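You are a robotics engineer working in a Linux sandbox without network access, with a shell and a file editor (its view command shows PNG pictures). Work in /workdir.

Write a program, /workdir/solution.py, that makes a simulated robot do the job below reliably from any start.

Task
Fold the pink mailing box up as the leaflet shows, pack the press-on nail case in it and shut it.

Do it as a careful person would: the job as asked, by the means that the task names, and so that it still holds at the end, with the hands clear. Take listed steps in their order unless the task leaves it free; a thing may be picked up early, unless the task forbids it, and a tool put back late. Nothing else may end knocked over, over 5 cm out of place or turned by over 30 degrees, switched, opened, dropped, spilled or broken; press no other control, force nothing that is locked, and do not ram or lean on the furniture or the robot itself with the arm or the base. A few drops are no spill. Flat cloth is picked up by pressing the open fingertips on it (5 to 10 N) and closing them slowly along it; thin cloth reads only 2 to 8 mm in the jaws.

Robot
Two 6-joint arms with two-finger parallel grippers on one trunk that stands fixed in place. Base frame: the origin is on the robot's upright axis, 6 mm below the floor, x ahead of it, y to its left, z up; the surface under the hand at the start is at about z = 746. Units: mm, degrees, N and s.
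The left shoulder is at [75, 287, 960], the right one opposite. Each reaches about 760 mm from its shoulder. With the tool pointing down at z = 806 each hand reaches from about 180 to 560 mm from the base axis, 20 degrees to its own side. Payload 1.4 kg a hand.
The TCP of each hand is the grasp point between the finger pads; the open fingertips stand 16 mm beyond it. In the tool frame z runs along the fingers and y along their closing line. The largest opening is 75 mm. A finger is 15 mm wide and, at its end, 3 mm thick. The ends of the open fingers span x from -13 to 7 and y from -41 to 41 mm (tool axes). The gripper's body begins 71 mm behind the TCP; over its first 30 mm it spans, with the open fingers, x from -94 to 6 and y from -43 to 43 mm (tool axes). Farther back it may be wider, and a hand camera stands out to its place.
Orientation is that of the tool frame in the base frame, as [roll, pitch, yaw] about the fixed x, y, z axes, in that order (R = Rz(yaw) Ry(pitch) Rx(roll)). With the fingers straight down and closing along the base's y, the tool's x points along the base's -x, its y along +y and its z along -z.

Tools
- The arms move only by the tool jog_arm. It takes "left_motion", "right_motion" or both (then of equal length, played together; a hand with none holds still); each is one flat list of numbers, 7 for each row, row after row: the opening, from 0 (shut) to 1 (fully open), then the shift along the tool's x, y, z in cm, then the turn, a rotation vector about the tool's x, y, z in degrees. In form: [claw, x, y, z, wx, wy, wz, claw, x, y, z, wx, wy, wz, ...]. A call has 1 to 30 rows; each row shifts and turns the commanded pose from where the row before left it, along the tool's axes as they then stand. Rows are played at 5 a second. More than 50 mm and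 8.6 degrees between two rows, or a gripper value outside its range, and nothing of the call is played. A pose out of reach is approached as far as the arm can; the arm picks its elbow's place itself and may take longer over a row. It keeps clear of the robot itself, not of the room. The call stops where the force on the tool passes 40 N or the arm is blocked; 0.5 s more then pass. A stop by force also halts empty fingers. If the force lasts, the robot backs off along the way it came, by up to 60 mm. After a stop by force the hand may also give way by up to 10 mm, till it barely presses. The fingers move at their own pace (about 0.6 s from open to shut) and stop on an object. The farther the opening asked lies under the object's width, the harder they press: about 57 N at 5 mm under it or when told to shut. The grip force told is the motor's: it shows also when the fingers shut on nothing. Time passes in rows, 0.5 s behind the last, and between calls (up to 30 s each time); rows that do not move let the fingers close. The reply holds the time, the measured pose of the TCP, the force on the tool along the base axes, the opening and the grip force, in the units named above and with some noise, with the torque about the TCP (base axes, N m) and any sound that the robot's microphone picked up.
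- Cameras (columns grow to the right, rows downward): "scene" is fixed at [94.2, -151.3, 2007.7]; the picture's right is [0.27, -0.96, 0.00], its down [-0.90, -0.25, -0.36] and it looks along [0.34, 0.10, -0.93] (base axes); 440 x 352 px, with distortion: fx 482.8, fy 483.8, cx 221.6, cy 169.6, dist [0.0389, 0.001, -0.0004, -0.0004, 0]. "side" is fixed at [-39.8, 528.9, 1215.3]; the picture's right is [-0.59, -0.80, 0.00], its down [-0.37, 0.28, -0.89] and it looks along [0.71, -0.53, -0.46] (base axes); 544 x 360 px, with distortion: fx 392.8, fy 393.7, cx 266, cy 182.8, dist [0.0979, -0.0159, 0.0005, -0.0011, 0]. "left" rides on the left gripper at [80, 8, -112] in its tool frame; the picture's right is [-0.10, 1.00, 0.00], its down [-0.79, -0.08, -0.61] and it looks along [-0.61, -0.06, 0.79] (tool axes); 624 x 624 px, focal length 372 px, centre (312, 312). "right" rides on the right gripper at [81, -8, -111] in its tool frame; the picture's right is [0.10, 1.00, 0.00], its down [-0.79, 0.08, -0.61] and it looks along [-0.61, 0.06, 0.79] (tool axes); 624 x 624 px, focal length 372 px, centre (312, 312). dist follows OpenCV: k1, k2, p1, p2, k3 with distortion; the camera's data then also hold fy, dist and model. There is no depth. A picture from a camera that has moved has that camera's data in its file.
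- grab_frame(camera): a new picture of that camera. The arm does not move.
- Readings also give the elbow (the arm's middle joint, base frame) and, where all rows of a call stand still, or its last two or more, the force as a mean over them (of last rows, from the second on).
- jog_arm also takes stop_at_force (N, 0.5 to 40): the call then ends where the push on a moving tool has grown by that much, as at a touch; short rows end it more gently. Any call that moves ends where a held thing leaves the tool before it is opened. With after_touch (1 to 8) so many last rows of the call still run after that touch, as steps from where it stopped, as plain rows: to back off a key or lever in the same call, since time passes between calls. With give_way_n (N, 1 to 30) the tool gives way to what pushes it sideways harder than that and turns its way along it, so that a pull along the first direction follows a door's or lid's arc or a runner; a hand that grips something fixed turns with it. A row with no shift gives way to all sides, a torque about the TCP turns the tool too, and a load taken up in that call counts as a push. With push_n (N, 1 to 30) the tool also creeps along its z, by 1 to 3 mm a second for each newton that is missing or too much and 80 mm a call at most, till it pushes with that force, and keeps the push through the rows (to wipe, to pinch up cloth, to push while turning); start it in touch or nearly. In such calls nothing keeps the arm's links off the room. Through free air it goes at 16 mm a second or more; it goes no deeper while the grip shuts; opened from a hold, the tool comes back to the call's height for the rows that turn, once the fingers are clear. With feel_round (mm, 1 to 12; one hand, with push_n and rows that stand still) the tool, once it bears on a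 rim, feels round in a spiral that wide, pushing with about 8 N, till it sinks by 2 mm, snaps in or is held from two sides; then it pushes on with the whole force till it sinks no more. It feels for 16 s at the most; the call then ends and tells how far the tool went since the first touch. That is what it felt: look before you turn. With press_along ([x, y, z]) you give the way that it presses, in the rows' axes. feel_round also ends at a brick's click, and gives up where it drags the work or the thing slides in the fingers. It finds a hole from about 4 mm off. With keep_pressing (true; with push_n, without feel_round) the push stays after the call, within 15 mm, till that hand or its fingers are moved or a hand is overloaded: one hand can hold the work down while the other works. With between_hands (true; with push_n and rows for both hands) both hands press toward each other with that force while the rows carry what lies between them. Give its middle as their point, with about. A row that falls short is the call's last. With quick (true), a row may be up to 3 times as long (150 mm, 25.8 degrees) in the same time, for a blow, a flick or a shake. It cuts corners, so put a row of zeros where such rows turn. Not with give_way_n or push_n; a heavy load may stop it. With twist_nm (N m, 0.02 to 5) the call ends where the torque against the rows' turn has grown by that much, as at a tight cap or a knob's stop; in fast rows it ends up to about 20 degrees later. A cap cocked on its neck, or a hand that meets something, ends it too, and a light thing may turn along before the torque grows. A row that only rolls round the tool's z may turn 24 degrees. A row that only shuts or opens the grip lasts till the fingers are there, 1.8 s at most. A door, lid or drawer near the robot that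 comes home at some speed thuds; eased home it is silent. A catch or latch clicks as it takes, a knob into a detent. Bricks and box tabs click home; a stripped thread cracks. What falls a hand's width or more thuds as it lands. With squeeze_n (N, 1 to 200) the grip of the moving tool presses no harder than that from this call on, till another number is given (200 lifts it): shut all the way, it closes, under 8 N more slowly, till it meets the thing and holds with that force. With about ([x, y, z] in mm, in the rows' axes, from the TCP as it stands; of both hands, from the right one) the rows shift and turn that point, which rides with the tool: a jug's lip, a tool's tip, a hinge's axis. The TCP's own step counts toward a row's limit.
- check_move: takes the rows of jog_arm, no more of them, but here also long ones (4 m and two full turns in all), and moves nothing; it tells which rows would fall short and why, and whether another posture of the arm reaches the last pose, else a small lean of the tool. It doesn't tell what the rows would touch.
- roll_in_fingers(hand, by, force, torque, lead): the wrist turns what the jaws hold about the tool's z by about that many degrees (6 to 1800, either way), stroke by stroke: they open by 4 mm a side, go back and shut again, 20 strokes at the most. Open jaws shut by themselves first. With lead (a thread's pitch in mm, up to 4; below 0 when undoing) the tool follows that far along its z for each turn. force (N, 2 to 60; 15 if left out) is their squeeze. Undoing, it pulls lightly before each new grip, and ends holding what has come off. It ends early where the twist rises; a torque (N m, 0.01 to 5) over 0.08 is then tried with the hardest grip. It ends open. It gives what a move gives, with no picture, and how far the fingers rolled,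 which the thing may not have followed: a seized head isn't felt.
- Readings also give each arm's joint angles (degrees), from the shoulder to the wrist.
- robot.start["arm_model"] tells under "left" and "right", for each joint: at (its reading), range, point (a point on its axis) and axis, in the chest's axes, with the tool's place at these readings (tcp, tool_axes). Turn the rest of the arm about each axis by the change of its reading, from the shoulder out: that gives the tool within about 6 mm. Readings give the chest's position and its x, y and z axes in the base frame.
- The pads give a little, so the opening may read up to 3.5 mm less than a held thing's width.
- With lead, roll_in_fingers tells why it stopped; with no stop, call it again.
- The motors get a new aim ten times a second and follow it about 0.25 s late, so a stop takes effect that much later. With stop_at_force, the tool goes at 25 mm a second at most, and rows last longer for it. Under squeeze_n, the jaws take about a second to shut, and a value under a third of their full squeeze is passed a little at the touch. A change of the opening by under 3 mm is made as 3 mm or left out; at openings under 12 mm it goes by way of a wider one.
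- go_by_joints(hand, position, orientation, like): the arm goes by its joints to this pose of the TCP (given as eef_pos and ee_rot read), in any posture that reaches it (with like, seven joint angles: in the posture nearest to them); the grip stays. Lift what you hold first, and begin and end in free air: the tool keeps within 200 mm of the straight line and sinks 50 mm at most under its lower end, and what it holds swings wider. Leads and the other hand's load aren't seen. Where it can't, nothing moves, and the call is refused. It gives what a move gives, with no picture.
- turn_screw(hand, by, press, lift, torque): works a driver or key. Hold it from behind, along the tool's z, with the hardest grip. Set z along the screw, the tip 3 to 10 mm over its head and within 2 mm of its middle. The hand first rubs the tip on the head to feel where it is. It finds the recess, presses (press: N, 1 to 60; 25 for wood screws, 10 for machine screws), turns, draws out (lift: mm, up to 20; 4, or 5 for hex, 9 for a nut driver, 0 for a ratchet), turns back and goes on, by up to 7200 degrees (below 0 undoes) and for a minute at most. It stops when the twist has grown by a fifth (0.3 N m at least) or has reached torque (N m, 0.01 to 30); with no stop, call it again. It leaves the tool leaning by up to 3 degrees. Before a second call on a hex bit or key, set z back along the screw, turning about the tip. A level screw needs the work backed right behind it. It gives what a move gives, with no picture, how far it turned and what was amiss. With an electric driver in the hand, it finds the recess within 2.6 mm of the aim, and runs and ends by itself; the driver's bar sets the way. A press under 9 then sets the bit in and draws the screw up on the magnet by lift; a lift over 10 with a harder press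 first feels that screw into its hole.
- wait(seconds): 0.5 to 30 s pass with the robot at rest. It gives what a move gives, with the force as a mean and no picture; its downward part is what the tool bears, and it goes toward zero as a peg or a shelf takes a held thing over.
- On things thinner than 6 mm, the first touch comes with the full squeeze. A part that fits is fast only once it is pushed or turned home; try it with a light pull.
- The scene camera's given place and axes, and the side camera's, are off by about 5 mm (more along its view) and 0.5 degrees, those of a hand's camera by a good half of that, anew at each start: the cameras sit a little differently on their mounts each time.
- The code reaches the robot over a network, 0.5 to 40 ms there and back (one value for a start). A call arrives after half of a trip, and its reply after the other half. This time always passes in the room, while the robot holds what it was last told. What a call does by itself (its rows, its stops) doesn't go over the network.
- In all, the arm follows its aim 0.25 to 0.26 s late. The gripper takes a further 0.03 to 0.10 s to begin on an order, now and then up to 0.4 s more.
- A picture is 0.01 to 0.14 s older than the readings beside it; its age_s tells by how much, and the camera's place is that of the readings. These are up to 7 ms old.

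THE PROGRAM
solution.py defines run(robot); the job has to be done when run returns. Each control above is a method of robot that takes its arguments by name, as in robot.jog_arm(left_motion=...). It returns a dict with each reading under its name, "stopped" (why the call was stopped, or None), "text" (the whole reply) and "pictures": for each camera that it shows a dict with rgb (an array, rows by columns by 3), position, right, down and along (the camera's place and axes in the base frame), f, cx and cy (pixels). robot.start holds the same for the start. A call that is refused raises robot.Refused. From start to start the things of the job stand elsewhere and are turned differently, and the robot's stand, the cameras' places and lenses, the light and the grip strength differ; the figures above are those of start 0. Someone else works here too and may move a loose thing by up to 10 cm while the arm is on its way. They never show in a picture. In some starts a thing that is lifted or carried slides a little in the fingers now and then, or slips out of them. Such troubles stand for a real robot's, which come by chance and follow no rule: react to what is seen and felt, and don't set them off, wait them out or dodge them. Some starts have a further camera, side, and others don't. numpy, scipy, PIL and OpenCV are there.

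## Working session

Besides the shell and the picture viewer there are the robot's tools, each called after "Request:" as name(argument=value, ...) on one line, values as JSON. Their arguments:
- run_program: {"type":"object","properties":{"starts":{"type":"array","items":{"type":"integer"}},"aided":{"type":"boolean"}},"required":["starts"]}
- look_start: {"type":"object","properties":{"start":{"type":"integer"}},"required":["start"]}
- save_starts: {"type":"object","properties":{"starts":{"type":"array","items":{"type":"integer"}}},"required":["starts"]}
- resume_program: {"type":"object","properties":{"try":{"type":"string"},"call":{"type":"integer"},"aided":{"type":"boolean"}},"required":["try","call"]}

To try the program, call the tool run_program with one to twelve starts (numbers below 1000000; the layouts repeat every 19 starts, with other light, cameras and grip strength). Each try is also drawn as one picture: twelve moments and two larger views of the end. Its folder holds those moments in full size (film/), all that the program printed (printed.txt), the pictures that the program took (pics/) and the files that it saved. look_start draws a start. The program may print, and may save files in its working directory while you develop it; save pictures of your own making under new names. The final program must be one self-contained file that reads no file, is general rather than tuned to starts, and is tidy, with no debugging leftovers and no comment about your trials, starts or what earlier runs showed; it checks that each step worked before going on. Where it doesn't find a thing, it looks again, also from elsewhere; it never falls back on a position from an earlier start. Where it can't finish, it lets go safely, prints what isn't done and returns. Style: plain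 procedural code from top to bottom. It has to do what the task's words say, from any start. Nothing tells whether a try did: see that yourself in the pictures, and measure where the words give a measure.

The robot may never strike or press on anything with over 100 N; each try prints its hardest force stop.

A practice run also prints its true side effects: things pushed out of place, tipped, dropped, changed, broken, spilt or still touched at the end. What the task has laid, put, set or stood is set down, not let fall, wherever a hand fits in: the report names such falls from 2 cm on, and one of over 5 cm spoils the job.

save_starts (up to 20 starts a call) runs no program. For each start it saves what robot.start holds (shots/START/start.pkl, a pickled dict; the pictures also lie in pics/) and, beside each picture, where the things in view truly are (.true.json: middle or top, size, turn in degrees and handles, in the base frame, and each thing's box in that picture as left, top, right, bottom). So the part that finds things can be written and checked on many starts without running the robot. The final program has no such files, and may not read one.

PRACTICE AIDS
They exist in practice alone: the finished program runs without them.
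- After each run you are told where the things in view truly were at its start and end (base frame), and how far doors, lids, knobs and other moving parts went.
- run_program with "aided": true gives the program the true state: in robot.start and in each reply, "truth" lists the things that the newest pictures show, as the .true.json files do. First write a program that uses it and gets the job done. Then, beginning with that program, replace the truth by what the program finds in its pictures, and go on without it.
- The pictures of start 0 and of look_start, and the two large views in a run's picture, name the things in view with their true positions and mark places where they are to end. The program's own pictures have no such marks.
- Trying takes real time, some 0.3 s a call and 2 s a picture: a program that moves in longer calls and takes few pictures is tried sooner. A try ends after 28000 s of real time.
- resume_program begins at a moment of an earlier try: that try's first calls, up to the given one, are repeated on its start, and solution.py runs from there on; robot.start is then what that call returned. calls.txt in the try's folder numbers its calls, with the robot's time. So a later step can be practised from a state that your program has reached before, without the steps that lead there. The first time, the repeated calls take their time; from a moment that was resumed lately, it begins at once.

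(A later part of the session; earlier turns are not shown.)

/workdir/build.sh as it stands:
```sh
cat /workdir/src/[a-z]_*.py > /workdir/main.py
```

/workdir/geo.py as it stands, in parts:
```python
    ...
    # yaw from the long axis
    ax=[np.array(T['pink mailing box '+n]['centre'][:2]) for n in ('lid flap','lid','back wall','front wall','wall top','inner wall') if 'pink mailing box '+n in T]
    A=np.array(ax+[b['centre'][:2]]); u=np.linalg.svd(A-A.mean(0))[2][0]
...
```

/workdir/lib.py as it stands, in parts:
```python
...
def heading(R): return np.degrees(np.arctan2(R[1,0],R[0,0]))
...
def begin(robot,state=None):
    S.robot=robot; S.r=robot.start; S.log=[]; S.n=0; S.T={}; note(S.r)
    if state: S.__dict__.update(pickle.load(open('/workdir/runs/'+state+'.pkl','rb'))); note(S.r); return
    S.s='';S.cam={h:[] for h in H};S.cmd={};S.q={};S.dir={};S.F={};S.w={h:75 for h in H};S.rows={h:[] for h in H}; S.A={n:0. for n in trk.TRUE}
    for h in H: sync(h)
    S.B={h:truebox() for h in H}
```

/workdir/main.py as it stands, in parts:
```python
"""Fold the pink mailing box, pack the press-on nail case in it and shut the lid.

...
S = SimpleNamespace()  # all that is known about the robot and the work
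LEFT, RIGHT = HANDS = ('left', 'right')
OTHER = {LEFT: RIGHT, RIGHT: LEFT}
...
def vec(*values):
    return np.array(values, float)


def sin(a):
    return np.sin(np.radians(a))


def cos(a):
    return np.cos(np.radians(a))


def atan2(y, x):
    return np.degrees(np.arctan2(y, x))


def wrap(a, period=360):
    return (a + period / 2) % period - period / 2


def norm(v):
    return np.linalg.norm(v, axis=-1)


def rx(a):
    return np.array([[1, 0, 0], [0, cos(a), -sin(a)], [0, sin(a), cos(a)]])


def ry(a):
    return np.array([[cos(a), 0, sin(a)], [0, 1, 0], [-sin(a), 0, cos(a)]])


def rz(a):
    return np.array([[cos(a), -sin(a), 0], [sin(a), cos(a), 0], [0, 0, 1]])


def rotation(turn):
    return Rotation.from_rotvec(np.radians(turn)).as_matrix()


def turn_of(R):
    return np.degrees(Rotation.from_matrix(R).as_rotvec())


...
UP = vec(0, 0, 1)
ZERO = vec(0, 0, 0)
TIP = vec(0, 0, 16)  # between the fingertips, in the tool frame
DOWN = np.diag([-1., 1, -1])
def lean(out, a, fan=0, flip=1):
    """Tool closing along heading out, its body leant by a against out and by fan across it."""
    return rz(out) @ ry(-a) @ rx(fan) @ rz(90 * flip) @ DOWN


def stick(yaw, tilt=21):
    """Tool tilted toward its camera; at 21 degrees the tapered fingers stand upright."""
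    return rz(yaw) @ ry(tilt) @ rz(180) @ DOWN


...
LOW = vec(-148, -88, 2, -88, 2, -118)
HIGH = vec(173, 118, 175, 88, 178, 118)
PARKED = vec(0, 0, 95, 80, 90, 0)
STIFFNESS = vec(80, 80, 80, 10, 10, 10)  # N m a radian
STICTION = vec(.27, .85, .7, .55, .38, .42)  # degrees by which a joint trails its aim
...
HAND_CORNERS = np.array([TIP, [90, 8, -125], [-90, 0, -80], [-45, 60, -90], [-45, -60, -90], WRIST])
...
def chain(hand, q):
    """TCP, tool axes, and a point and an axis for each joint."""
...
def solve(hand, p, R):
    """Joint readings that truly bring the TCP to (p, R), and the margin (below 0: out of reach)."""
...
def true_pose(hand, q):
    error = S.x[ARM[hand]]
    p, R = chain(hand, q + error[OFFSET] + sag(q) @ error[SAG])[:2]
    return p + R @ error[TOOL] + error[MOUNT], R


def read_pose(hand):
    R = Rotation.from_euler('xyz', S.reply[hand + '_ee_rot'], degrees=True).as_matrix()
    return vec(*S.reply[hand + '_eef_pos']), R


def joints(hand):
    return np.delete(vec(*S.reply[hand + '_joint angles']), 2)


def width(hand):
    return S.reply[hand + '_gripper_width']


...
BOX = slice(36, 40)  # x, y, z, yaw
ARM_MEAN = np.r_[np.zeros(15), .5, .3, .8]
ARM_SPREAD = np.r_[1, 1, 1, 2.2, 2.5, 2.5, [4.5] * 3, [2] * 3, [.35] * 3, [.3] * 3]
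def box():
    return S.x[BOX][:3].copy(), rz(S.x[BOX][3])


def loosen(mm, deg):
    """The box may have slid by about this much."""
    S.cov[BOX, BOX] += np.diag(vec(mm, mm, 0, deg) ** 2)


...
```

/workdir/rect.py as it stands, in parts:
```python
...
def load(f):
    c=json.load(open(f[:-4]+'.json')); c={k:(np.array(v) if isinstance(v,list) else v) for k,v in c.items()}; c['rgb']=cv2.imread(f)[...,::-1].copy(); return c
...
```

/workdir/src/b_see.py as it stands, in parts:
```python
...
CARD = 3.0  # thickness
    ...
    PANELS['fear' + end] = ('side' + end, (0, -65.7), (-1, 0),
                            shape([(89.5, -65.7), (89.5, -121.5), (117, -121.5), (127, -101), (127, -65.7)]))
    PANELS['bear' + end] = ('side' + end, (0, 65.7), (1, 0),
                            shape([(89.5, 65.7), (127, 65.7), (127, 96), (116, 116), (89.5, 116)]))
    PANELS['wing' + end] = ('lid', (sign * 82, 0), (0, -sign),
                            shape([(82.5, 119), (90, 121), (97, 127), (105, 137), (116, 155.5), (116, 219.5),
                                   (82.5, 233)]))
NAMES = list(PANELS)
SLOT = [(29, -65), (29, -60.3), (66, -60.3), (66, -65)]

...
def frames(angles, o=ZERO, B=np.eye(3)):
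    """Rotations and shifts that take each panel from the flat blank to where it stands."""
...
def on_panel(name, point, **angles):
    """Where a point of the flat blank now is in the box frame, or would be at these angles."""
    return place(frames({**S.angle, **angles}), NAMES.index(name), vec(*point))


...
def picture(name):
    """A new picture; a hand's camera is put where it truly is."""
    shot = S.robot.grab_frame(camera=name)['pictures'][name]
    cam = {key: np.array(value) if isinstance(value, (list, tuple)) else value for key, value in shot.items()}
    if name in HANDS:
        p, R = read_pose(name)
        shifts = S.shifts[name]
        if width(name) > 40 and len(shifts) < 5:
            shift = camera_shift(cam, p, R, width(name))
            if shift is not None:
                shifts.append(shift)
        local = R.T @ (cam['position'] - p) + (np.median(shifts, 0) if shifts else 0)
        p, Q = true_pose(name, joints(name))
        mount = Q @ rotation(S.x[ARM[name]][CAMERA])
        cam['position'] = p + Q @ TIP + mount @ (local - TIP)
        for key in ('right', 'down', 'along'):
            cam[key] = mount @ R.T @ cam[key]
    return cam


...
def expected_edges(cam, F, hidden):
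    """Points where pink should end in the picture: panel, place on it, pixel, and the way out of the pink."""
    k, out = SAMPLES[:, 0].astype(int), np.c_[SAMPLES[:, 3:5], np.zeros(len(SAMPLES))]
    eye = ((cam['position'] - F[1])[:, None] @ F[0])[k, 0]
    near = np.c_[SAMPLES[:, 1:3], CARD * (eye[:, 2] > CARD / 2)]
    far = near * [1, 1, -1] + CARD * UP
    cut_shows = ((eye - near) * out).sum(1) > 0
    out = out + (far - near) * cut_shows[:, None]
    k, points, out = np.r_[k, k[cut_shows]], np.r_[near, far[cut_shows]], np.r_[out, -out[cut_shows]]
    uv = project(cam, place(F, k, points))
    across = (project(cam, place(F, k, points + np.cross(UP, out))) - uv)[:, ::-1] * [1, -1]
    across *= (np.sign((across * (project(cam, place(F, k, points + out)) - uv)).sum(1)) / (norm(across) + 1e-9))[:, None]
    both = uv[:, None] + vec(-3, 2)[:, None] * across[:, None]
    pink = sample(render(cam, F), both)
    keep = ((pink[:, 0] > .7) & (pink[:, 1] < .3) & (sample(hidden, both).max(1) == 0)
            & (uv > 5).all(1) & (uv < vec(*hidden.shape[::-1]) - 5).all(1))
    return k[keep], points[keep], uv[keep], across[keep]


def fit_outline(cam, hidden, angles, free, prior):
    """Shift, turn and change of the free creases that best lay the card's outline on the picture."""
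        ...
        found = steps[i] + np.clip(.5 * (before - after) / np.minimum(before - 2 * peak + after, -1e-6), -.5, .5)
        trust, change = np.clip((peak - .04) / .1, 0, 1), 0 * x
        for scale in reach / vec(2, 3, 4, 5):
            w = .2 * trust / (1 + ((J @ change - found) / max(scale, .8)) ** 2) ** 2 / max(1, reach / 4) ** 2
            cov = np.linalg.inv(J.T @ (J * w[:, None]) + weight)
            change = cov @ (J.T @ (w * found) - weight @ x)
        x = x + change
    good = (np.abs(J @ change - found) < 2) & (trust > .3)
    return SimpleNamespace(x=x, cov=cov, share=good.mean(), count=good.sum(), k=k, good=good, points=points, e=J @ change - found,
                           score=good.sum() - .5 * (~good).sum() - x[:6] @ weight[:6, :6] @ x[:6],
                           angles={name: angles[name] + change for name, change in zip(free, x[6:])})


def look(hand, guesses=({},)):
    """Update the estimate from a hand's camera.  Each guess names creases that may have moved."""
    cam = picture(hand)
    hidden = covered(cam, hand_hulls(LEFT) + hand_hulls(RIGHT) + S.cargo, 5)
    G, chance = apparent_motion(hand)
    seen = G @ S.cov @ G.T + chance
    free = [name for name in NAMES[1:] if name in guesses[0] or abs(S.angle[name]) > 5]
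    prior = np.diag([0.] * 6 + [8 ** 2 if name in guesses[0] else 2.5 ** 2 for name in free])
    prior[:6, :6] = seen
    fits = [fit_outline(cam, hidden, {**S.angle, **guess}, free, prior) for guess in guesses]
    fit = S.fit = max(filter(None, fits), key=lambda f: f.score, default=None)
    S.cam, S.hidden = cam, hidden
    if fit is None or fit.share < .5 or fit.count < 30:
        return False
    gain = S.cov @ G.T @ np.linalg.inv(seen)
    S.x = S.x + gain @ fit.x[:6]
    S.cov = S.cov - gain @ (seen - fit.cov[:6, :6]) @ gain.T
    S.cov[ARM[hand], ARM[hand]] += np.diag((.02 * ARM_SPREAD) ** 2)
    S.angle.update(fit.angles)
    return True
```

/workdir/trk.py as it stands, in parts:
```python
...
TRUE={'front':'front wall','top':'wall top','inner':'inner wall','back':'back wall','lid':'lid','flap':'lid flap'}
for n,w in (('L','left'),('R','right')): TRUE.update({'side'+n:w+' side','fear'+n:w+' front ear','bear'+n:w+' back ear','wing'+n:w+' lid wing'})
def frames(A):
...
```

View /workdir/tmp/a.png

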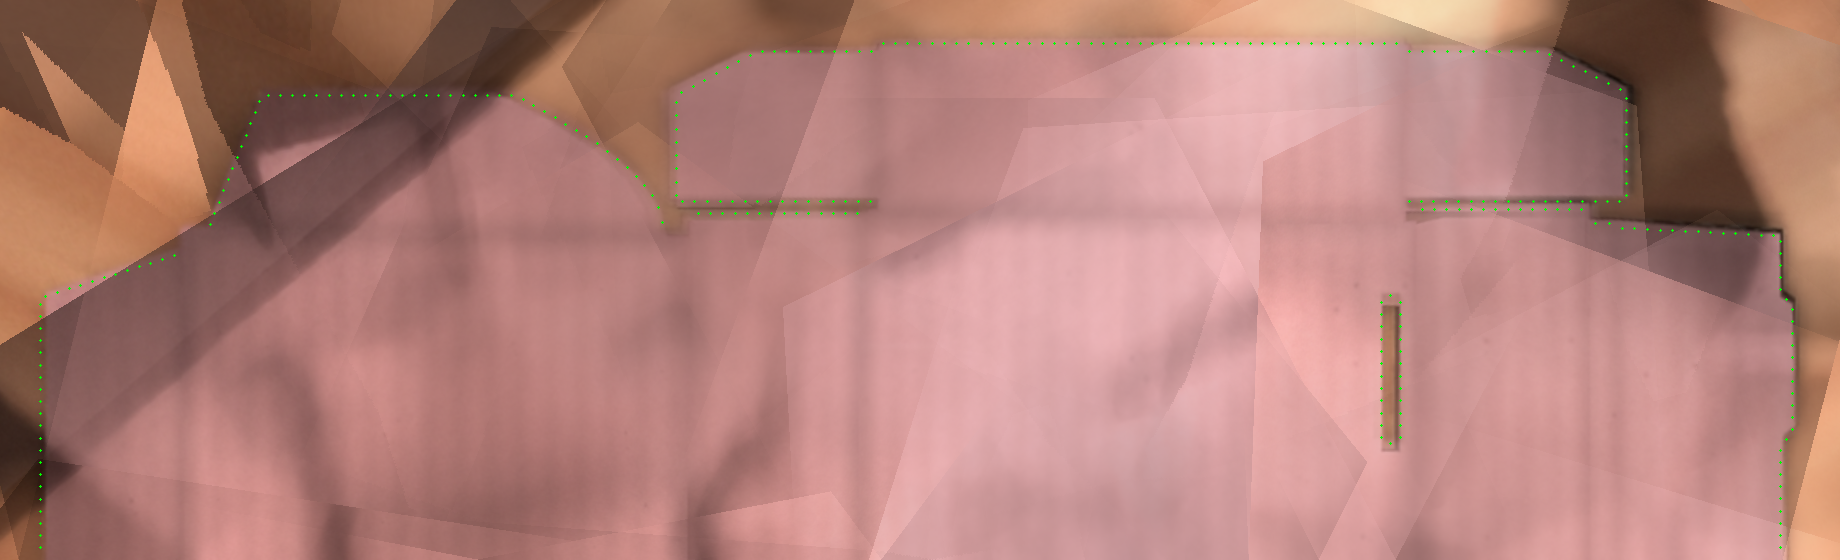

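```bash
cd /workdir/src; python - <<'E'
s=open('b_see.py').read()
s=s.replace("[(89.5, -65.7), (89.5, -121.5), (117, -121.5), (127, -101), (127, -65.7)]","[(89, -65.7), (89, -122), (117, -122), (127, -101.5), (127, -65.7)]")
s=s.replace("[(89.5, 65.7), (127, 65.7), (127, 96), (116, 116), (89.5, 116)]","[(89, 65.7), (127, 65.7), (127, 97), (117, 116.3), (89, 116.3)]")
s=s.replace("""[(82.5, 119), (90, 121), (97, 127), (105, 137), (116, 155.5), (116, 219.5),
                                   (82.5, 233)]""","""[(82.5, 118), (90.5, 120), (98, 126.3), (106, 136.5), (116.3, 155.5),
                                   (116.3, 219.7), (82.5, 233.3)]""")
s=s.replace("SLOT = [(29, -65), (29, -60.3), (66, -60.3), (66, -65)]","SLOT = [(30, -64.2), (30, -60.5), (64.6, -60.5), (64.6, -64.2)]")
s=s.replace("vec(-3, 2)[:, None]","vec(-3, 3)[:, None]")
s=s.replace("    S.cam, S.hidden = cam, hidden\n","    S.dev.looked(hand, cam, hidden, fit)  #dev\n").replace("fit = S.fit = max","fit = max").replace(" k=k, good=good, points=points, e=J @ change - found,","")
open('b_see.py','w').write(s)
E
cat > c_move.py <<'E'


# ---------------------------------------------------------------- moving
# Moves are queued as joint positions.  S.q is where the joints are meant to come to rest; the aim
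# that is sent lies beyond it, by the joints' stiction and by their give under the wanted force.

def reset_aim(hand):
    """Make the arm's aim its present pose, so that the next rows start from a known one."""
    S.aim[hand], S.q[hand] = read_pose(hand), joints(hand)
    S.heading[hand], S.force[hand] = np.zeros(6), ZERO
    try:
        S.reply = S.robot.go_by_joints(hand=hand, position=S.reply[hand + '_eef_pos'],
                                       orientation=S.reply[hand + '_ee_rot'], like=S.reply[hand + '_joint angles'])
    except S.robot.Refused:
        pass


def between(a, b, point, count):
    """Poses from a to b along which a point of the tool goes straight."""
    start, end, turn = a[0] + a[1] @ point, b[0] + b[1] @ point, turn_of(a[1].T @ b[1])
    turned = [(t, a[1] @ rotation(turn * t)) for t in np.arange(1, count + 1) / count]
    return [(start + (end - start) * t - R @ point, R) for t, R in turned]


def rows_needed(a, b, point, mm, deg):
    return int(max(norm(b[0] - a[0] + (b[1] - a[1]) @ point) / mm, norm(turn_of(a[1].T @ b[1])) / deg)) + 1


def play(hand, squeeze=None):
    """Send the queued rows.  False if the arm was stopped or fell short."""
    rows, (queued, S.queue) = [], (S.queue, [])
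    for q, opening in queued:
        pose = chain(hand, q)[:2]
        for p, R in between(S.aim[hand], pose, ZERO, rows_needed(S.aim[hand], pose, ZERO, 48, 8.3)):
            p0, R0 = S.aim[hand]
            rows.append([np.clip(opening / 75, 0, 1), *(R0.T @ (p - p0) / 10), *turn_of(R0.T @ R)])
            S.aim[hand] = p, R
    options = {'squeeze_n': squeeze} if squeeze else {}
    for i in range(0, len(rows), 30):
        S.reply = S.robot.jog_arm(**{hand + '_motion': np.ravel(rows[i:i + 30]).tolist()}, **options)
        if S.reply['stopped'] or any('out of reach' in key for key in S.reply):
            print('  !', S.robot.n, hand, (S.reply['stopped'] or '')[:90], [S.reply[k] for k in S.reply if 'out of reach' in k])  #dev
            reset_aim(hand)
            return False
    return True


def queue(hand, q, force=ZERO, point=TIP):
    p, R, points, axes = chain(hand, q)
    S.heading[hand] = np.clip(S.heading[hand] + (q - S.q[hand]) / .15, -1, 1)
    S.q[hand], S.force[hand] = q, force
    give = np.degrees(np.cross(axes, (p + R @ point - points) / 1000) @ force / STIFFNESS)
    S.queue.append((q + STICTION * S.heading[hand] + give, S.opening[hand]))


def path(hand, p=None, R=None, opening=None, force=ZERO, point=TIP, mm=30, deg=7, rows=None, wait=0):
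    """Queue a straight move of a point of the tool; p, R and force are in the box frame."""
    (o, B), start = box(), true_pose(hand, S.q[hand])
    R = start[1] if R is None else B @ R
    end = (start[0] + start[1] @ point if p is None else o + B @ p) - R @ point, R
    if opening is not None:
        S.opening[hand] = opening
    poses = between(start, end, point, rows or rows_needed(start, end, point, mm, deg))
    before, after = S.force[hand], B @ force
    for i, pose in enumerate(poses + poses[-1:] * wait):
        q = solve(hand, *pose)[0].clip(LOW, HIGH)
        if solve(hand, *pose)[1] < 0 and i == len(poses) - 1: print('  unreachable', hand, p, *solve(hand, *pose))  #dev
        queue(hand, q, before + (after - before) * min(1, (i + 1) / len(poses)), point)


def go(hand, *args, squeeze=None, **options):
    path(hand, *args, **options)
    return play(hand, squeeze)


def at(hand, point=TIP):
    """Where a point of the tool is now, in the box frame."""
    (o, B), (p, R) = box(), true_pose(hand, joints(hand))
    return B.T @ (p + R @ point - o)


def swing(hand, q):
    for step in np.linspace(S.q[hand], q, int(np.abs(q - S.q[hand]).max() / 6) + 2)[1:]:
        queue(hand, step)


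def column(hand, q):
    """Joint positions from q straight up to the travelling height."""
    steps = [q]
    while len(steps) < 14:
        p, R = true_pose(hand, steps[-1])
        if (p + R @ TIP - box()[0])[2] > S.height:
            break
        q, margin = solve(hand, p + 25 * UP, R)
        steps.append(q if margin > 2 else steps[-1] - [0, 4, 0, 0, 0, 0])
    return steps


def travel(hand, p, R, opening, point=TIP):
    """Go over the top to a pose in the box frame."""
    o, B = box()
    for q in column(hand, S.q[hand])[1:]:
        queue(hand, q)
    S.opening[hand] = opening
    for q in column(hand, solve(hand, o + B @ (p - R @ point), B @ R)[0].clip(LOW, HIGH))[::-1]:
        swing(hand, q)
    return play(hand)


def park(hand):
    if np.abs(S.q[hand] - PARKED).max() > 1:
        for q in column(hand, S.q[hand])[1:]:
            queue(hand, q)
        swing(hand, PARKED)
        play(hand)


def rate(ways, o, B):
    """How well each way (hand, choice, cost, fingertip poses) is reached with the box at (o, B)."""
    scores = []
    for hand, _, cost, poses in ways:
        P, Rs = np.array([p - R @ TIP for p, R in poses]), np.array([R for _, R in poses])
        margin = solve(hand, o[..., None, :] + P @ np.swapaxes(B, -1, -2), B[..., None, :, :] @ Rs)[1].min(-1)
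        scores.append(np.minimum(margin, 12) + margin / 20 - cost)
    return np.array(scores)


def best_way(ways):
    scores = rate(ways, *box())
    if scores.max() < 7: print('  low score %.0f' % scores.max())  #dev
    return ways[scores.argmax()][:2]
E
cat > e_steps.py <<'E'


# ---------------------------------------------------------------- folding

# Panels that are raised from the table: a point on the crease, heading of the free edge, width
FLAPS = {'sideL': ((-86.5, 0), 180, 43), 'sideR': ((86.5, 0), 0, 43), 'inner': ((0, -119), -90, 41),
         'wingL': ((-82, 190), 180, 34), 'wingR': ((82, 190), 0, 34), 'flap': ((0, 240), 90, 35)}
FANS = (0, 10, -10, 20, -20, 30, -30)
PIN = vec(0, 0, -22)  # the force that holds the card on the table


def springback(angle):
    """Where a crease comes to rest after it was bent this far."""
    return max(0, .57 * angle - 4)


def survey(hand):
    """Look the blank over from several sides, which shows the arm's errors."""
    park(OTHER[hand])
    views = [(vec(0, y, 0) - (R @ vec(-.35, 0, .94)) * 230 - R @ vec(80, 0, -128), R)
             for y in (-60, 60, 160) for yaw in range(0, 360, 30) for tilt in (-20, 15) for fan in (-25, 0, 25)
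             for R in [rz(yaw) @ ry(tilt) @ rx(fan) @ DOWN]]
    o, B = box()
    far = B.T @ o * [1, 0, 0] / abs((B.T @ o)[0])
    views = [(p, R, *solve(hand, o + B @ (p - R @ TIP), B @ R)) for p, R in views
             if (p @ far + HAND_CORNERS @ R.T @ far).max() < 150]
    views = [view for view in views if view[3] > 8]
    done = [PARKED]
    for _ in range(5):
        p, R, q, _ = max(views, key=lambda view: norm((view[2] - done) * [1, 1, 1, 1, 1, .5]).min())
        done.append(q)
        travel(hand, p, R, 75)
        look(hand)


def fold_ways(name, hands=HANDS):
    p, out, _ = FLAPS[name]
    return [(hand, (fan, flip), abs(fan) / 6, [(vec(*p, CARD), lean(out, a, fan, flip)) for a in (-4, 20, 42)])
            for hand in hands for fan in FANS for flip in (1, -1)]


def fold(name, goal, most):
    """Bend a flap, by at most `most`, until it stands at `goal` by itself.

    One fingertip pins the card inside the crease; the other takes the flap's edge and rocks up with it.
    """
    hand, (fan, flip) = best_way(fold_ways(name))
    p, out, span = FLAPS[name]
    crease, outward = vec(*p, CARD), vec(cos(out), sin(out), 0)
    upright = lean(out, 0, fan, flip)

    def tool(a):
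        return lean(out, a, fan, flip)

    def toe(opening):
        return vec(-6 * np.sign(upright[2, 0]) * bool(fan), -np.sign(upright[:, 1] @ outward) * opening / 2, 16)

    def pin(inside, opening):
        path(hand, crease - inside * outward + UP, upright, opening, point=toe(opening), mm=6, wait=1)
        go(hand, crease - inside * outward - UP, force=PIN, point=toe(opening), rows=3)

    def rock(a, expected, opening, squeeze=None, wait=0):
        go(hand, at(hand, toe(width(hand))), tool(a), opening, PIN, toe(expected), deg=4, wait=wait, squeeze=squeeze)
        S.dev.add('%.0f:%.0f/%.0f' % (a, S.dev.angles()[name], width(hand)))  #dev
        return width(hand)

    def outer_load():
        lever = read_pose(hand)[1] @ toe(width(hand)) / 1000
        torque = S.reply[hand + '_torque'] - np.cross(lever, S.reply[hand + '_wrist_force'])
        return torque @ box()[1] @ np.cross(outward, UP) * 1000 / width(hand)

    park(OTHER[hand])
    travel(hand, crease + 55 * UP, upright, span + 12, toe(span + 12))
    look(hand)
    guesses = [S.angle[name]]
    for _ in range(10):
        opening = 75 if guesses[-1] > 35 else span + 12
        inside = min(span + 10, 69 - span * cos(guesses[-1])) if guesses[-1] > 35 else 3
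        go(hand, crease - inside * outward + 16 * UP, upright, opening, point=toe(opening), mm=15)
        look(hand, [{name: guess} for guess in guesses])
        angle = S.angle[name]
        S.dev.flush('  %s %s fan%d est %.0f true %.0f' % (name, hand[0], fan, angle, S.dev.angles()[name]))  #dev
        if angle >= goal:
            break
        if angle < 35:  # pinch the flap from crease to edge and rock it up
            gap, a = span * cos(angle) + 1, 0
            pin(3, gap + 8)
            S.dev.add(str((at(hand, toe(width(hand))) - crease) @ np.c_[outward, UP]))  #dev
            while angle < 8 and a > -8 and outer_load() < 4:
                a -= 1 if a else 2
                rock(a, width(hand), None)
            S.dev.add('L%.0f' % outer_load())  #dev
            while rock(a, gap, 0, 7, 3) > gap + 3 and a < 0:
                a += 1
            if rock(a, width(hand), 0, 14, 2) > gap - 10 and rock(15, gap - 2, 0) > gap - 14:
                rock(42, gap - 4, 0)
            go(hand, at(hand, toe(width(hand))), None, span + 13, -3 * UP, toe(span + 13), rows=3, wait=2)
            guesses = [angle, springback(angle + 45)]
        else:  # pin farther in and close the fingers, which lays the flap over
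            inside = min(span + 10 if most > 140 else 36, 69 - span * cos(angle))
            pin(inside, 75)
            gap = inside + span * cos(angle)
            for a in (-1, 8, 16, 24, 35):
                gap = rock(a, gap - 4, inside * cos(a) - 3, 8, 3 if a < 0 else 1)
            radius = min(span - 6, inside * sin(35) + 2)
            for bend in [b for b in (135, 150, 163) if b < most - 5] + [most]:
                reach = vec(inside + radius * cos(bend) + 1.5 * sin(bend), radius * sin(bend) - 1.5 * cos(bend) - 1.5)
                rock(min(35, atan2(reach[1], reach[0])), norm(reach), norm(reach) - 2, 11, 2)
            go(hand, at(hand, toe(width(hand))), tool(30), 75, -4 * UP, toe(75), rows=6, wait=1)
            guesses = [angle, (angle + springback(most)) / 2, springback(most)]
        loosen(3, 1.5)
    go(hand, at(hand) + 50 * UP)
    return S.angle[name] >= goal


def drag(name, x, y, yaw):
    """Take the box by a raised side and slide it."""
    p, out, _ = FLAPS[name]
    for _ in range(4):
        o, B = box()
        turn, shift = wrap(yaw - S.x[BOX][3]), vec(x - o[0], y - o[1], 0)
        if abs(turn) < 4 and norm(shift) < 12:
            return True
        along = vec(cos(out), sin(out), 0) * cos(S.angle[name]) + UP * sin(S.angle[name])
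        grip = vec(*p, CARD / 2) + 20 * along
        parts = np.linspace(0, 1, int(max(abs(turn) / 4, norm(shift) / 12)) + 2)
        tools = [(fan, lean(out, S.angle[name] - 90, fan, flip)) for fan in FANS for flip in (1, -1)]
        ways = [(hand, R, abs(fan) / 6, [(grip, R)]) for hand in HANDS for fan, R in tools]
        scores = rate(ways, o + parts[:, None] * shift, np.array([rz(turn * t) @ B for t in parts]))
        scores = np.minimum.accumulate(scores, 1)
        best = ((scores > 2).sum(1) + scores[:, -1].clip(0) / 20).argmax()
        hand, R = ways[best][:2]
        park(OTHER[hand])
        travel(hand, grip + 60 * along, R, 36)
        look(hand)
        go(hand, grip, mm=15)
        go(hand, opening=0, wait=4, squeeze=25)
        for _ in range((scores[best] > 2).sum() - 1):
            S.x[BOX] += np.r_[shift, turn] * parts[1]
            path(hand, grip + 3 * UP, R, rows=1)
        go(hand, grip, R, wait=2)
        go(hand, opening=36, wait=3)
        go(hand, grip + 60 * along)
        loosen(8, 5)
        look(hand)
        S.dev.state('dragged')  #dev
    return False


def stick_ways(hand, points, yaws):
    return [(hand, stick(yaw, tilt), .3 * i + abs(tilt - 21) / 5, [(vec(*p), stick(yaw, tilt)) for p in points])
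            for i, yaw in enumerate(yaws) for tilt in (21, 30)]


def hold(hand, p, R, opening):
    """Press the fingertips on the card and keep them there."""
    travel(hand, p + 55 * UP, R, opening)
    look(hand)
    path(hand, p + UP, mm=12, wait=1)
    go(hand, p - UP, force=PIN, rows=3)
    go(hand, at(hand), force=PIN, rows=1)
    print('  hold', at(hand) - p)  #dev


def hold_ways(end):
    return stick_ways(LEFT if end > 0 else RIGHT, [(0, end * 95, CARD)], [end * yaw for yaw in (90, 120, 150, 180)])


def ear_ways(side, end):
    points = [(side * 125, end * 110, 25), (side * 60, end * 70, 30), (side * 70, end * 38, 25)]
    return stick_ways(LEFT if end > 0 else RIGHT, points, [end * yaw for yaw in (90, 60, 120, 150, 180)])


def fold_ear(side, end):
    """Sweep an ear round its crease with the shut fingers, while the other hand holds the box."""
    name = ('bear' if end > 0 else 'fear') + ('R' if side > 0 else 'L')
    hand, R = best_way(ear_ways(side, end))

    def behind(a, gap=8):
        along = np.interp(a, (50, 100), (110, 100))
        return on_panel(name, (side * 108, end * along, -gap), **{name: a}) * [1, 1, 0] + 23 * UP

    for _ in range(3):
        start = max(0, S.angle[name] - 10)
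        travel(hand, behind(start, 28) + 50 * UP, R, 0)
        look(hand)
        path(hand, behind(start, 28), mm=15)
        for a in np.linspace(start, 148, 19):
            path(hand, behind(a), force=1.5 * (behind(a, 7) - behind(a)), mm=8)
        go(hand, force=1.5 * (behind(a, 7) - behind(a)), wait=1)
        S.dev.add('max %.0f side %.0f' % (S.dev.angles()[name], S.dev.angles()['side' + name[-1]]))  #dev
        path(hand, behind(120), rows=2)
        path(hand, behind(120) + 60 * UP)
        go(hand, vec(side * 20, end * 50, 95))
        loosen(1.5, .7)
        look(hand, [{name: guess} for guess in (0, 25, 50, 70, 85)])
        S.dev.flush('  %s est %.0f true %.0f' % (name, S.angle[name], S.dev.angles()[name]))  #dev
        if S.angle[name] > 65:
            return True
    return False


def fold_ears():
    for end in (1, -1):
        holder, R = best_way(hold_ways(-end))
        park(OTHER[holder])
        hold(holder, vec(0, -end * 95, CARD), R, 75)
        for side in (-1, 1):
            fold_ear(side, end)
        park(OTHER[holder])
        park(holder)
E
cd ..; cat > dev.py <<'E'
import os,sys,pickle,numpy as np,cv2
os.system('sh /workdir/build.sh') if 0 else None
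import main
from main import *
np.set_printoptions(precision=1,suppress=True,linewidth=200)
TRUE={'front':'front wall','top':'wall top','inner':'inner wall','back':'back wall','lid':'lid','flap':'lid flap'}
for n,w in (('L','left'),('R','right')): TRUE.update({'side'+n:w+' side','fear'+n:w+' front ear','bear'+n:w+' back ear','wing'+n:w+' lid wing'})
class Spy:
    def __init__(s,robot): s.r=robot; s.n=0; s.T={}; s.log=[]; s.Refused=robot.Refused; s.start=robot.start; s.note(robot.start)
    def note(s,r):
        for t in r.get('truth',[]): s.T[t['name'].replace('pink mailing box ','')]=t
    def __getattr__(s,k):
        def call(**kw):
            s.n+=1; r=getattr(s.r,k)(**kw); s.note(r)
            if k!='grab_frame': s.log.append({'n':s.n,**{k:v for k,v in r.items() if k!='pictures'}})
            for key in r:
                if 'sound' in key or 'hear' in key or 'micro' in key: print('  SOUND',s.n,key,r[key])
            return r
        return call
class Dev:
    s=''; verbose=0; keep=1
    def angles(d): return {n:S.robot.T[t]['now'] if t in S.robot.T else 0 for n,t in TRUE.items()}
    def truebox(d):
        T=S.robot.T
        if not T: return np.zeros(4)
        p=vec(*T['back wall']['pivot'])-T['front wall']['pivot']; return np.r_[vec(*T['pink mailing box']['centre'])-1.5*UP,atan2(p[1],p[0])-90]
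    def add(d,t): d.s+=' '+t
    def flush(d,t): print(t,d.s); d.s=''
    def state(d,*tag):
        print(*tag,'#%d'%S.robot.n,d.truebox().round(),'est',(S.x[BOX]-d.truebox()).round(),' '.join('%s=%.0f(%.0f)'%(n,a,S.angle[n]) for n,a in d.angles().items() if max(abs(a),abs(S.angle[n]))>2.5))
    def looked(d,hand,cam,hidden,f):
        im=cam['rgb'][...,::-1].copy(); n=S.robot.n
        if d.keep: pickle.dump(dict(hand=hand,cam={k:v for k,v in cam.items() if k!='rgb'},true=d.angles(),S=snapshot(),reply={k:v for k,v in S.reply.items() if k!='pictures'}),open('look%03d.pkl'%n,'wb'))
        if f:
            o,B=box()
            for u in expected_edges(cam,frames({**S.angle,**f.angles},o+f.x[:3],rotation(f.x[3:6])@B),hidden)[2]: cv2.circle(im,tuple(((u-.5)*4).round().astype(int)),4,(0,255,0),-1,cv2.LINE_AA,2)
        cv2.imwrite('look%03d.jpg'%n,im[::-1,::-1] if hand in HANDS else im)
        if not f: print('  look',n,'none')
        elif d.verbose or f.share<.62 or f.count<45: print('  look',n,hand[0],'%.2f %d'%(f.share,f.count),f.x[:6])
def snapshot(): return {k:v for k,v in S.__dict__.items() if k not in('robot','reply','dev')}
def mark(name): pickle.dump((S.robot.n,S.robot.T,snapshot()),open(name+'.pkl','wb')); S.dev.state('MARK',name)
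def save(): pickle.dump(S.robot.log,open('log.pkl','wb'))
Dev.mark=staticmethod(mark)
def begin(robot,state=None):
    S.robot=Spy(robot); S.reply=robot.start; S.dev=Dev()
    if state:
        S.robot.n,T,d=pickle.load(open('/workdir/runs/'+state+'.pkl','rb')); S.__dict__.update(d); S.robot.T={**T,**S.robot.T}; return
    S.x=np.r_[ARM_MEAN,ARM_MEAN,S.dev.truebox()]; S.cov=np.diag(np.r_[ARM_SPREAD,ARM_SPREAD,12,12,8,1.5]**2); S.angle={n:0. for n in NAMES[1:]}; S.shifts={h:[] for h in HANDS}; S.cargo=[]
    S.aim,S.q,S.heading,S.force,S.queue,S.opening,S.height={},{},{},{},[],{h:75 for h in HANDS},120
    for h in HANDS: reset_aim(h)
E
sh build.sh; cat > solution.py <<'E'
import sys; sys.path.insert(0,'/workdir')
from dev import *
def run(robot):
    begin(robot)
    survey(LEFT); survey(RIGHT); mark('survey')
    fold('sideL',64,136); drag('sideL',425,50,15); fold('sideR',64,136); mark('sides')
    fold_ears(); mark('ears')
    fold('inner',28,110); park(RIGHT); mark('inner'); save()
E
```

```text
(no output)
```

Request:
run_program(starts=[9], aided=true)

```text
start 9: the program ran to its end; ended at 325 s after 182 calls; force stops 0; side effects: none; picture: runs/029_start9/film.png
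truly, at the start (base frame, mm): pink mailing box middle [426.0, -8.0, 732.0], turned 30.0 degrees; press-on nail case middle [610.0, -260.0, 741.0], turned 13.0 degrees; pink mailing box inside top [425.0, -6.0, 733.0], turned 30.0 degrees; pink mailing box lid middle [337.0, 145.0, 732.0], turned to 0.0 degrees (shut 90.0, open 0.0); pink mailing box back wall middle [380.0, 71.0, 732.0], turned to -0.0 degrees (shut 90.0, open 0.0); pink mailing box left lid wing middle [251.0, 98.0, 732.0], turned to 0.0 degrees (shut 90.0, open 0.0); pink mailing box left back ear middle [287.0, 16.0, 732.0], turned to 0.0 degrees (shut 90.0, open 0.0); pink mailing box lid flap middle [297.0, 215.0, 732.0], turned to 0.0 degrees (shut 90.0, open 0.0); pink mailing box left side middle [332.0, -62.0, 732.0], turned to 0.0 degrees (shut 90.0, open 0.0); pink mailing box right lid wing middle [421.0, 196.0, 732.0], turned to 0.0 degrees (shut 90.0, open 0.0); pink mailing box right back ear middle [474.0, 124.0, 732.0], turned to 0.0 degrees (shut 90.0, open 0.0); pink mailing box right side middle [519.0, 47.0, 732.0], turned to 0.0 degrees (shut 90.0, open 0.0); pink mailing box front wall middle [471.0, -86.0, 732.0], turned to -0.0 degrees (shut 90.0, open 0.0); pink mailing box left front ear middle [379.0, -142.0, 732.0], turned to -0.0 degrees (shut 90.0, open 0.0); pink mailing box wall top middle [484.0, -108.0, 732.0], turned to -0.0 degrees (shut 90.0, open 0.0); pink mailing box right front ear middle [566.0, -34.0, 732.0], turned to -0.0 degrees (shut 90.0, open 0.0)
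truly, at the end (base frame, mm): pink mailing box middle [380.0, 67.0, 732.0], turned 10.0 degrees; press-on nail case middle [610.0, -260.0, 741.0], turned 13.0 degrees; pink mailing box inside top [380.0, 68.0, 733.0], turned 10.0 degrees; pink mailing box lid flap middle [334.0, 320.0, 732.0], turned to 0.0 degrees (shut 90.0, open 0.0); pink mailing box lid middle [348.0, 240.0, 732.0], turned to 0.0 degrees (shut 90.0, open 0.0); pink mailing box left lid wing middle [251.0, 225.0, 732.0], turned to 0.0 degrees (shut 90.0, open 0.0); pink mailing box left back ear middle [292.0, 124.0, 762.0], turned to 74.8 degrees (shut 90.0, open 0.0); pink mailing box right lid wing middle [444.0, 260.0, 732.0], turned to 0.0 degrees (shut 90.0, open 0.0); pink mailing box back wall middle [364.0, 156.0, 732.0], turned to 0.0 degrees (shut 90.0, open 0.0); pink mailing box right back ear middle [444.0, 151.0, 763.0], turned to 75.6 degrees (shut 90.0, open 0.0); pink mailing box left side middle [284.0, 49.0, 751.0], turned to 60.4 degrees (shut 90.0, open 0.0); pink mailing box inner wall middle [404.0, -68.0, 744.0], turned to 33.5 degrees (shut 90.0, open 0.0); pink mailing box right side middle [477.0, 84.0, 750.0], turned to 57.0 degrees (shut 90.0, open 0.0); pink mailing box left front ear middle [320.0, -17.0, 764.0], turned to 78.1 degrees (shut 90.0, open 0.0); pink mailing box wall top middle [401.0, -47.0, 732.0], turned to 0.1 degrees (shut 90.0, open 0.0); pink mailing box front wall middle [396.0, -23.0, 732.0], turned to -0.1 degrees (shut 90.0, open 0.0)
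truly, parts that move: pink mailing box lid turns from 90 (shut) to 0 (open) degrees: 0 at the start, 0 to 0.3 on the way, 0 at the end; pink mailing box back wall turns from 90 (shut) to 0 (open) degrees: -0 at the start, -0.1 to -0 on the way, 0 at the end; pink mailing box left lid wing turns from 90 (shut) to 0 (open) degrees: 0 at the start, 0 to 0 on the way, 0 at the end; pink mailing box left back ear turns from 90 (shut) to 0 (open) degrees: 0 at the start, 0 to 146.1 on the way, 74.8 at the end; pink mailing box lid flap turns from 90 (shut) to 0 (open) degrees: 0 at the start, 0 to 0 on the way, 0 at the end; pink mailing box left side turns from 90 (shut) to 0 (open) degrees: 0 at the start, 0 to 128.5 on the way, 60.4 at the end; pink mailing box right lid wing turns from 90 (shut) to 0 (open) degrees: 0 at the start, 0 to 0 on the way, 0 at the end; pink mailing box right back ear turns from 90 (shut) to 0 (open) degrees: 0 at the start, 0 to 146.9 on the way, 75.6 at the end
MARK survey #26 [426.  -8. 730.  30.] est [ 5. -4. -3.  0.] 
  sideL l fan20 est 1 true 0 
  sideL l fan20 est 18 true 16  [-0.6 -5. ] -2:0/52 -3:0/52 L8 -3:-0/42 -3:-0/42 15:16/41 42:44/39
  sideL l fan20 est 29 true 27  [-1.5 -4.2] L-2 0:16/41 0:16/40 15:32/40 42:60/38
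  sideL l fan20 est 35 true 34  [-0.6 -5.8] L-2 0:28/38 0:28/37 15:43/37 42:72/35
  sideL l fan20 est 67 true 66  -1:46/58 8:80/40 16:102/29 24:110/28 35:123/24 35:128/21
dragged #76 [415.  53. 730.  15.] est [ 6. -5. -3. -0.] sideL=66(68)
  sideR l fan-10 est -1 true 0 
  sideR l fan-10 est 21 true 18  [-5.7 -6.4] -2:0/52 -3:0/52 L14 -3:0/47 -3:-0/46 15:20/46 42:46/38
  sideR l fan-10 est 29 true 27  [-7.5 -6.3] L-1 0:18/42 0:18/42 15:34/40 42:60/38
  sideR l fan-10 est 37 true 34  [-7.1 -5.9] L-1 0:29/41 0:28/40 15:45/37 42:73/35
  sideR l fan-10 est 68 true 67  -1:56/55 8:88/38 16:107/31 24:112/30 35:122/26 35:128/22
MARK sides #117 [386.  51. 730.  11.] est [ 6.  1. -3.  0.] sideL=66(68) sideR=67(68)
  hold [-7.7 -4.7 -1.4]
  low score 3
  bearL est 76 true 75  max 146 side 64
  bearR est 76 true 76  max 147 side 58
  hold [-5.1  5.9 -1.7]
  fearL est 79 true 78  max 151 side 61
  fearR est 77 true 76  max 147 side 57
MARK ears #150 [384.  51. 730.  11.] est [ 6. -4. -2. -0.] sideL=60(61) fearL=78(79) bearL=75(75) sideR=57(59) fearR=76(77) bearR=76(76)
  inner r fan10 est 1 true 0 
  inner r fan10 est 15 true 16  [-0.1 -3.4] -2:0/50 -3:0/50 L7 -3:0/41 -3:0/41 15:15/40 42:43/37
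  inner r fan10 est 27 true 26  [ 0.1 -2.7] L0 0:17/38 0:17/38 15:31/38 42:58/36
  look 180 r 0.53 62 [-1.5  6.3 -0.  -0.  -0.  -0.4]
  inner r fan10 est 54 true 34  [ 0.4 -3.6] L-1 0:27/36 0:27/36 15:42/36 42:69/34
MARK inner #182 [380.  67. 730.  10.] est [  8. -14.  -2.  -0.] inner=34(54) sideL=60(61) fearL=78(80) bearL=75(75) sideR=57(59) fearR=76(77) bearR=76(76)
```

```bash
cd /workdir/src; python - <<'E'
s=open('e_steps.py').read()
old=s[s.index("    travel(hand, crease + 55 * UP, upright, span + 12, toe(span + 12))"):s.index("        look(hand, [{name: guess} for guess in guesses])")]
s=s.replace(old,'''    travel(hand, crease + 55 * UP, upright, 75)
    guesses = [S.angle[name]]
    for _ in range(10):
''')
s=s.replace('''        path(hand, crease - inside * outward + UP, upright, opening, point=toe(opening), mm=6, wait=1)
''','''        path(hand, crease - inside * outward + 50 * UP, upright, opening, point=toe(opening), wait=2)
        path(hand, crease - inside * outward + 2 * UP, point=toe(opening), mm=12, wait=2)
''')
s=s.replace('''        loosen(3, 1.5)
    go(hand, at(hand) + 50 * UP)
''','''        path(hand, at(hand) + 35 * UP)
        go(hand, crease + 55 * UP, upright, 75)
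        loosen(5, 2)
''')
s=s.replace("span + 10 if most > 140 else 36","span + 10 if most > 165 else 36")
s=s.replace("S.dev.angles()[name], width(hand)))  #dev","S.dev.angles()[name], width(hand)) + ('(%.0f,%.0f,%.0f)' % tuple(S.dev.angles()[k] for k in ('fear' + name[-1], 'bear' + name[-1], 'front')) if name[0] == 's' and S.dev.angles()[name] > 120 else ''))  #dev")
open('e_steps.py','w').write(s)
s=open('b_see.py').read()
old=s[s.index("    seen = G @ S.cov @ G.T + chance"):s.index("    if fit is None or fit.share < .5")]
s=s.replace(old,'''    free = [name for name in NAMES[1:] if name in guesses[0] or abs(S.angle[name]) > 5]
    prior = np.diag([0.] * 6 + [8 ** 2 if name in guesses[0] else 2.5 ** 2 for name in free])
    for slide in (0, 15):
        loosen(slide, slide / 3)
        prior[:6, :6] = seen = G @ S.cov @ G.T + chance
        fits = [fit_outline(cam, hidden, {**S.angle, **guess}, free, prior) for guess in guesses]
        fit = max(filter(None, fits), key=lambda f: f.score, default=None)
        if fit and fit.share > .68:
            break
    S.dev.looked(hand, cam, hidden, fit)  #dev
''')
open('b_see.py','w').write(s)
E
cd ..; sh build.sh; cat > solution.py <<'E'
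import sys; sys.path.insert(0,'/workdir')
from dev import *
def run(robot):
    begin(robot,'029_start9/survey')
    fold('sideL',64,163); S.dev.state(); drag('sideL',435,50,17); fold('sideR',64,148); mark('sides')
    fold_ears(); mark('ears')
    fold('inner',28,110); park(RIGHT); mark('inner'); save()
E
```

```text
(no output)
```

Request:
resume_program(try="029_start9", call=26, aided=true)

```text
start 9: the program ran to its end; ended at 406 s after 188 calls; force stops 0; side effects: none; picture: runs/030_start9/film.png
truly, at the start (base frame, mm): pink mailing box middle [426.0, -8.0, 732.0], turned 30.0 degrees; press-on nail case middle [610.0, -260.0, 741.0], turned 13.0 degrees; pink mailing box inside top [425.0, -6.0, 733.0], turned 30.0 degrees; pink mailing box lid middle [337.0, 145.0, 732.0], turned to 0.0 degrees (shut 90.0, open 0.0); pink mailing box back wall middle [380.0, 71.0, 732.0], turned to -0.0 degrees (shut 90.0, open 0.0); pink mailing box left lid wing middle [251.0, 98.0, 732.0], turned to 0.0 degrees (shut 90.0, open 0.0); pink mailing box left back ear middle [287.0, 16.0, 732.0], turned to 0.0 degrees (shut 90.0, open 0.0); pink mailing box lid flap middle [297.0, 215.0, 732.0], turned to 0.0 degrees (shut 90.0, open 0.0); pink mailing box left side middle [332.0, -62.0, 732.0], turned to 0.0 degrees (shut 90.0, open 0.0); pink mailing box right lid wing middle [421.0, 196.0, 732.0], turned to 0.0 degrees (shut 90.0, open 0.0); pink mailing box right back ear middle [474.0, 124.0, 732.0], turned to 0.0 degrees (shut 90.0, open 0.0); pink mailing box right side middle [519.0, 47.0, 732.0], turned to 0.0 degrees (shut 90.0, open 0.0); pink mailing box front wall middle [471.0, -86.0, 732.0], turned to -0.0 degrees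 (shut 90.0, open 0.0); pink mailing box left front ear middle [379.0, -142.0, 732.0], turned to -0.0 degrees (shut 90.0, open 0.0); pink mailing box wall top middle [484.0, -108.0, 732.0], turned to -0.0 degrees (shut 90.0, open 0.0); pink mailing box right front ear middle [566.0, -34.0, 732.0], turned to -0.0 degrees (shut 90.0, open 0.0)
truly, at the end (base frame, mm): pink mailing box middle [429.0, 53.0, 732.0], turned 17.0 degrees; press-on nail case middle [610.0, -260.0, 741.0], turned 13.0 degrees; pink mailing box inside top [429.0, 54.0, 733.0], turned 17.0 degrees; pink mailing box lid flap middle [352.0, 298.0, 732.0], turned to 0.0 degrees (shut 90.0, open 0.0); pink mailing box lid middle [376.0, 221.0, 732.0], turned to 0.0 degrees (shut 90.0, open 0.0); pink mailing box left lid wing middle [282.0, 194.0, 732.0], turned to 0.0 degrees (shut 90.0, open 0.0); pink mailing box left back ear middle [340.0, 100.0, 760.0], turned to 75.5 degrees (shut 90.0, open 0.0); pink mailing box right lid wing middle [469.0, 253.0, 732.0], turned to 0.0 degrees (shut 90.0, open 0.0); pink mailing box back wall middle [402.0, 139.0, 732.0], turned to 0.0 degrees (shut 90.0, open 0.0); pink mailing box right back ear middle [480.0, 143.0, 762.0], turned to 76.8 degrees (shut 90.0, open 0.0); pink mailing box left front ear middle [385.0, -35.0, 761.0], turned to 79.9 degrees (shut 90.0, open 0.0); pink mailing box left side middle [340.0, 25.0, 752.0], turned to 70.1 degrees (shut 90.0, open 0.0); pink mailing box inner wall middle [470.0, -77.0, 744.0], turned to 36.2 degrees (shut 90.0, open 0.0); pink mailing box right side middle [521.0, 82.0, 751.0], turned to 62.7 degrees (shut 90.0, open 0.0); pink mailing box wall top middle [464.0, -58.0, 732.0], turned to 0.1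 degrees (shut 90.0, open 0.0); pink mailing box front wall middle [457.0, -34.0, 732.0], turned to -0.2 degrees (shut 90.0, open 0.0)
truly, parts that move: pink mailing box lid turns from 90 (shut) to 0 (open) degrees: 0 at the start, 0 to 0.6 on the way, 0 at the end; pink mailing box back wall turns from 90 (shut) to 0 (open) degrees: -0 at the start, -0.2 to -0 on the way, 0 at the end; pink mailing box left lid wing turns from 90 (shut) to 0 (open) degrees: 0 at the start, 0 to 0 on the way, 0 at the end; pink mailing box left back ear turns from 90 (shut) to 0 (open) degrees: 0 at the start, -5.6 to 146.6 on the way, 75.5 at the end; pink mailing box lid flap turns from 90 (shut) to 0 (open) degrees: 0 at the start, 0 to 0 on the way, 0 at the end; pink mailing box left side turns from 90 (shut) to 0 (open) degrees: 0 at the start, 0 to 136.6 on the way, 70.1 at the end; pink mailing box right lid wing turns from 90 (shut) to 0 (open) degrees: 0 at the start, 0 to 0 on the way, 0 at the end; pink mailing box right back ear turns from 90 (shut) to 0 (open) degrees: 0 at the start, -6 to 148.5 on the way, 76.8 at the end
  sideL l fan20 est 1 true 0 
  sideL l fan20 est 18 true 15  [-0.5 -4.1] -2:0/52 -3:0/52 L8 -3:0/49 -2:2/42 -2:1/41 15:16/41 42:44/39
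  sideL l fan20 est 28 true 26  [-2.5 -3.8] L-0 0:16/44 0:16/44 15:33/41 42:60/38
  sideL l fan20 est 36 true 35  [-2.5 -3.9] L-2 0:26/42 0:27/42 15:44/37 42:72/35
  sideL l fan20 est 78 true 76  -1:49/60 8:78/45 16:105/32 24:116/28 35:128/23(0,0,0) 35:128/23(0,0,0) 33:137/18(-4,-4,0) 24:137/13(-6,-6,0)
#68 [424.  -8. 730.  30.] est [ 5. -3. -3.  0.] sideL=76(78)
dragged #77 [427.  53. 730.  17.] est [ 5. -2. -3.  0.] sideL=76(78)
  sideR l fan-20 est -0 true 0 
  sideR l fan-20 est -1 true 0  [-5.7 -7.2] -2:0/51 -3:0/51 L13 -3:0/48 -2:1/48 -1:3/48 0:4/48 0:3/47 15:0/18
  sideR l fan-20 est -1 true 0  [-6.  -6.6] -2:0/51 -3:0/51 L8 -3:1/46 -3:0/46 15:0/33 42:0/0
  sideR l fan-20 est 4 true 4  [-6.2 -6.3] -2:0/52 -3:0/52 L12 -3:2/44 -3:0/43 15:18/43 42:4/17
  sideR l fan-20 est 20 true 20  [-6.7 -5.8] -2:4/52 -3:4/52 L17 -3:5/48 -2:5/48 -1:6/48 0:8/48 0:7/48 15:24/40 42:50/39
  sideR l fan-20 est 30 true 30  [-6.3 -6.2] L-1 0:21/46 0:20/46 15:38/38 42:64/38
  sideR l fan-20 est 40 true 40  [-8.1 -5.6] L0 0:34/42 0:35/37 15:52/34 42:82/32
  sideR l fan-20 est 74 true 74  -1:86/36 8:97/35 16:108/32 24:114/30 35:125/27(0,0,0) 35:131/24(0,0,0) 34:137/19(-6,-6,0)
MARK sides #152 [432.  55. 730.  18.] est [ 7.  2. -3. -0.] sideL=76(77) sideR=74(74)
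  hold [-9.4 -3.6 -3.9]
  bearL est 76 true 76  max 147 side 76
  bearR est 77 true 77  max 148 side 66
  hold [-1.9  8.6 -1.7]
  fearL est 81 true 80  max 154 side 72
  fearR est 76 true 76  max 147 side 63
MARK ears #185 [429.  54. 730.  18.] est [ 7. -2. -2. -1.] sideL=70(71) fearL=80(81) bearL=76(75) sideR=63(66) fearR=76(76) bearR=77(77)
  inner r fan20 est -0 true 0 
  inner r fan20 est 17 true 17  [-0.9 -4.7] -2:0/50 -3:0/51 L7 -3:0/42 -3:0/42 15:12/41 42:43/38
  inner r fan20 est 28 true 29  [ 1.2 -5.9] L-1 0:17/40 0:18/38 15:33/38 42:61/36
  inner r fan20 est 36 true 36  [ 0.3 -4.8] L1 0:29/38 0:30/36 15:46/34 42:75/32
MARK inner #214 [429.  53. 730.  17.] est [ 7. -3. -2. -0.] inner=36(36) sideL=70(72) fearL=80(81) bearL=76(75) sideR=63(65) fearR=76(75) bearR=77(77)
```

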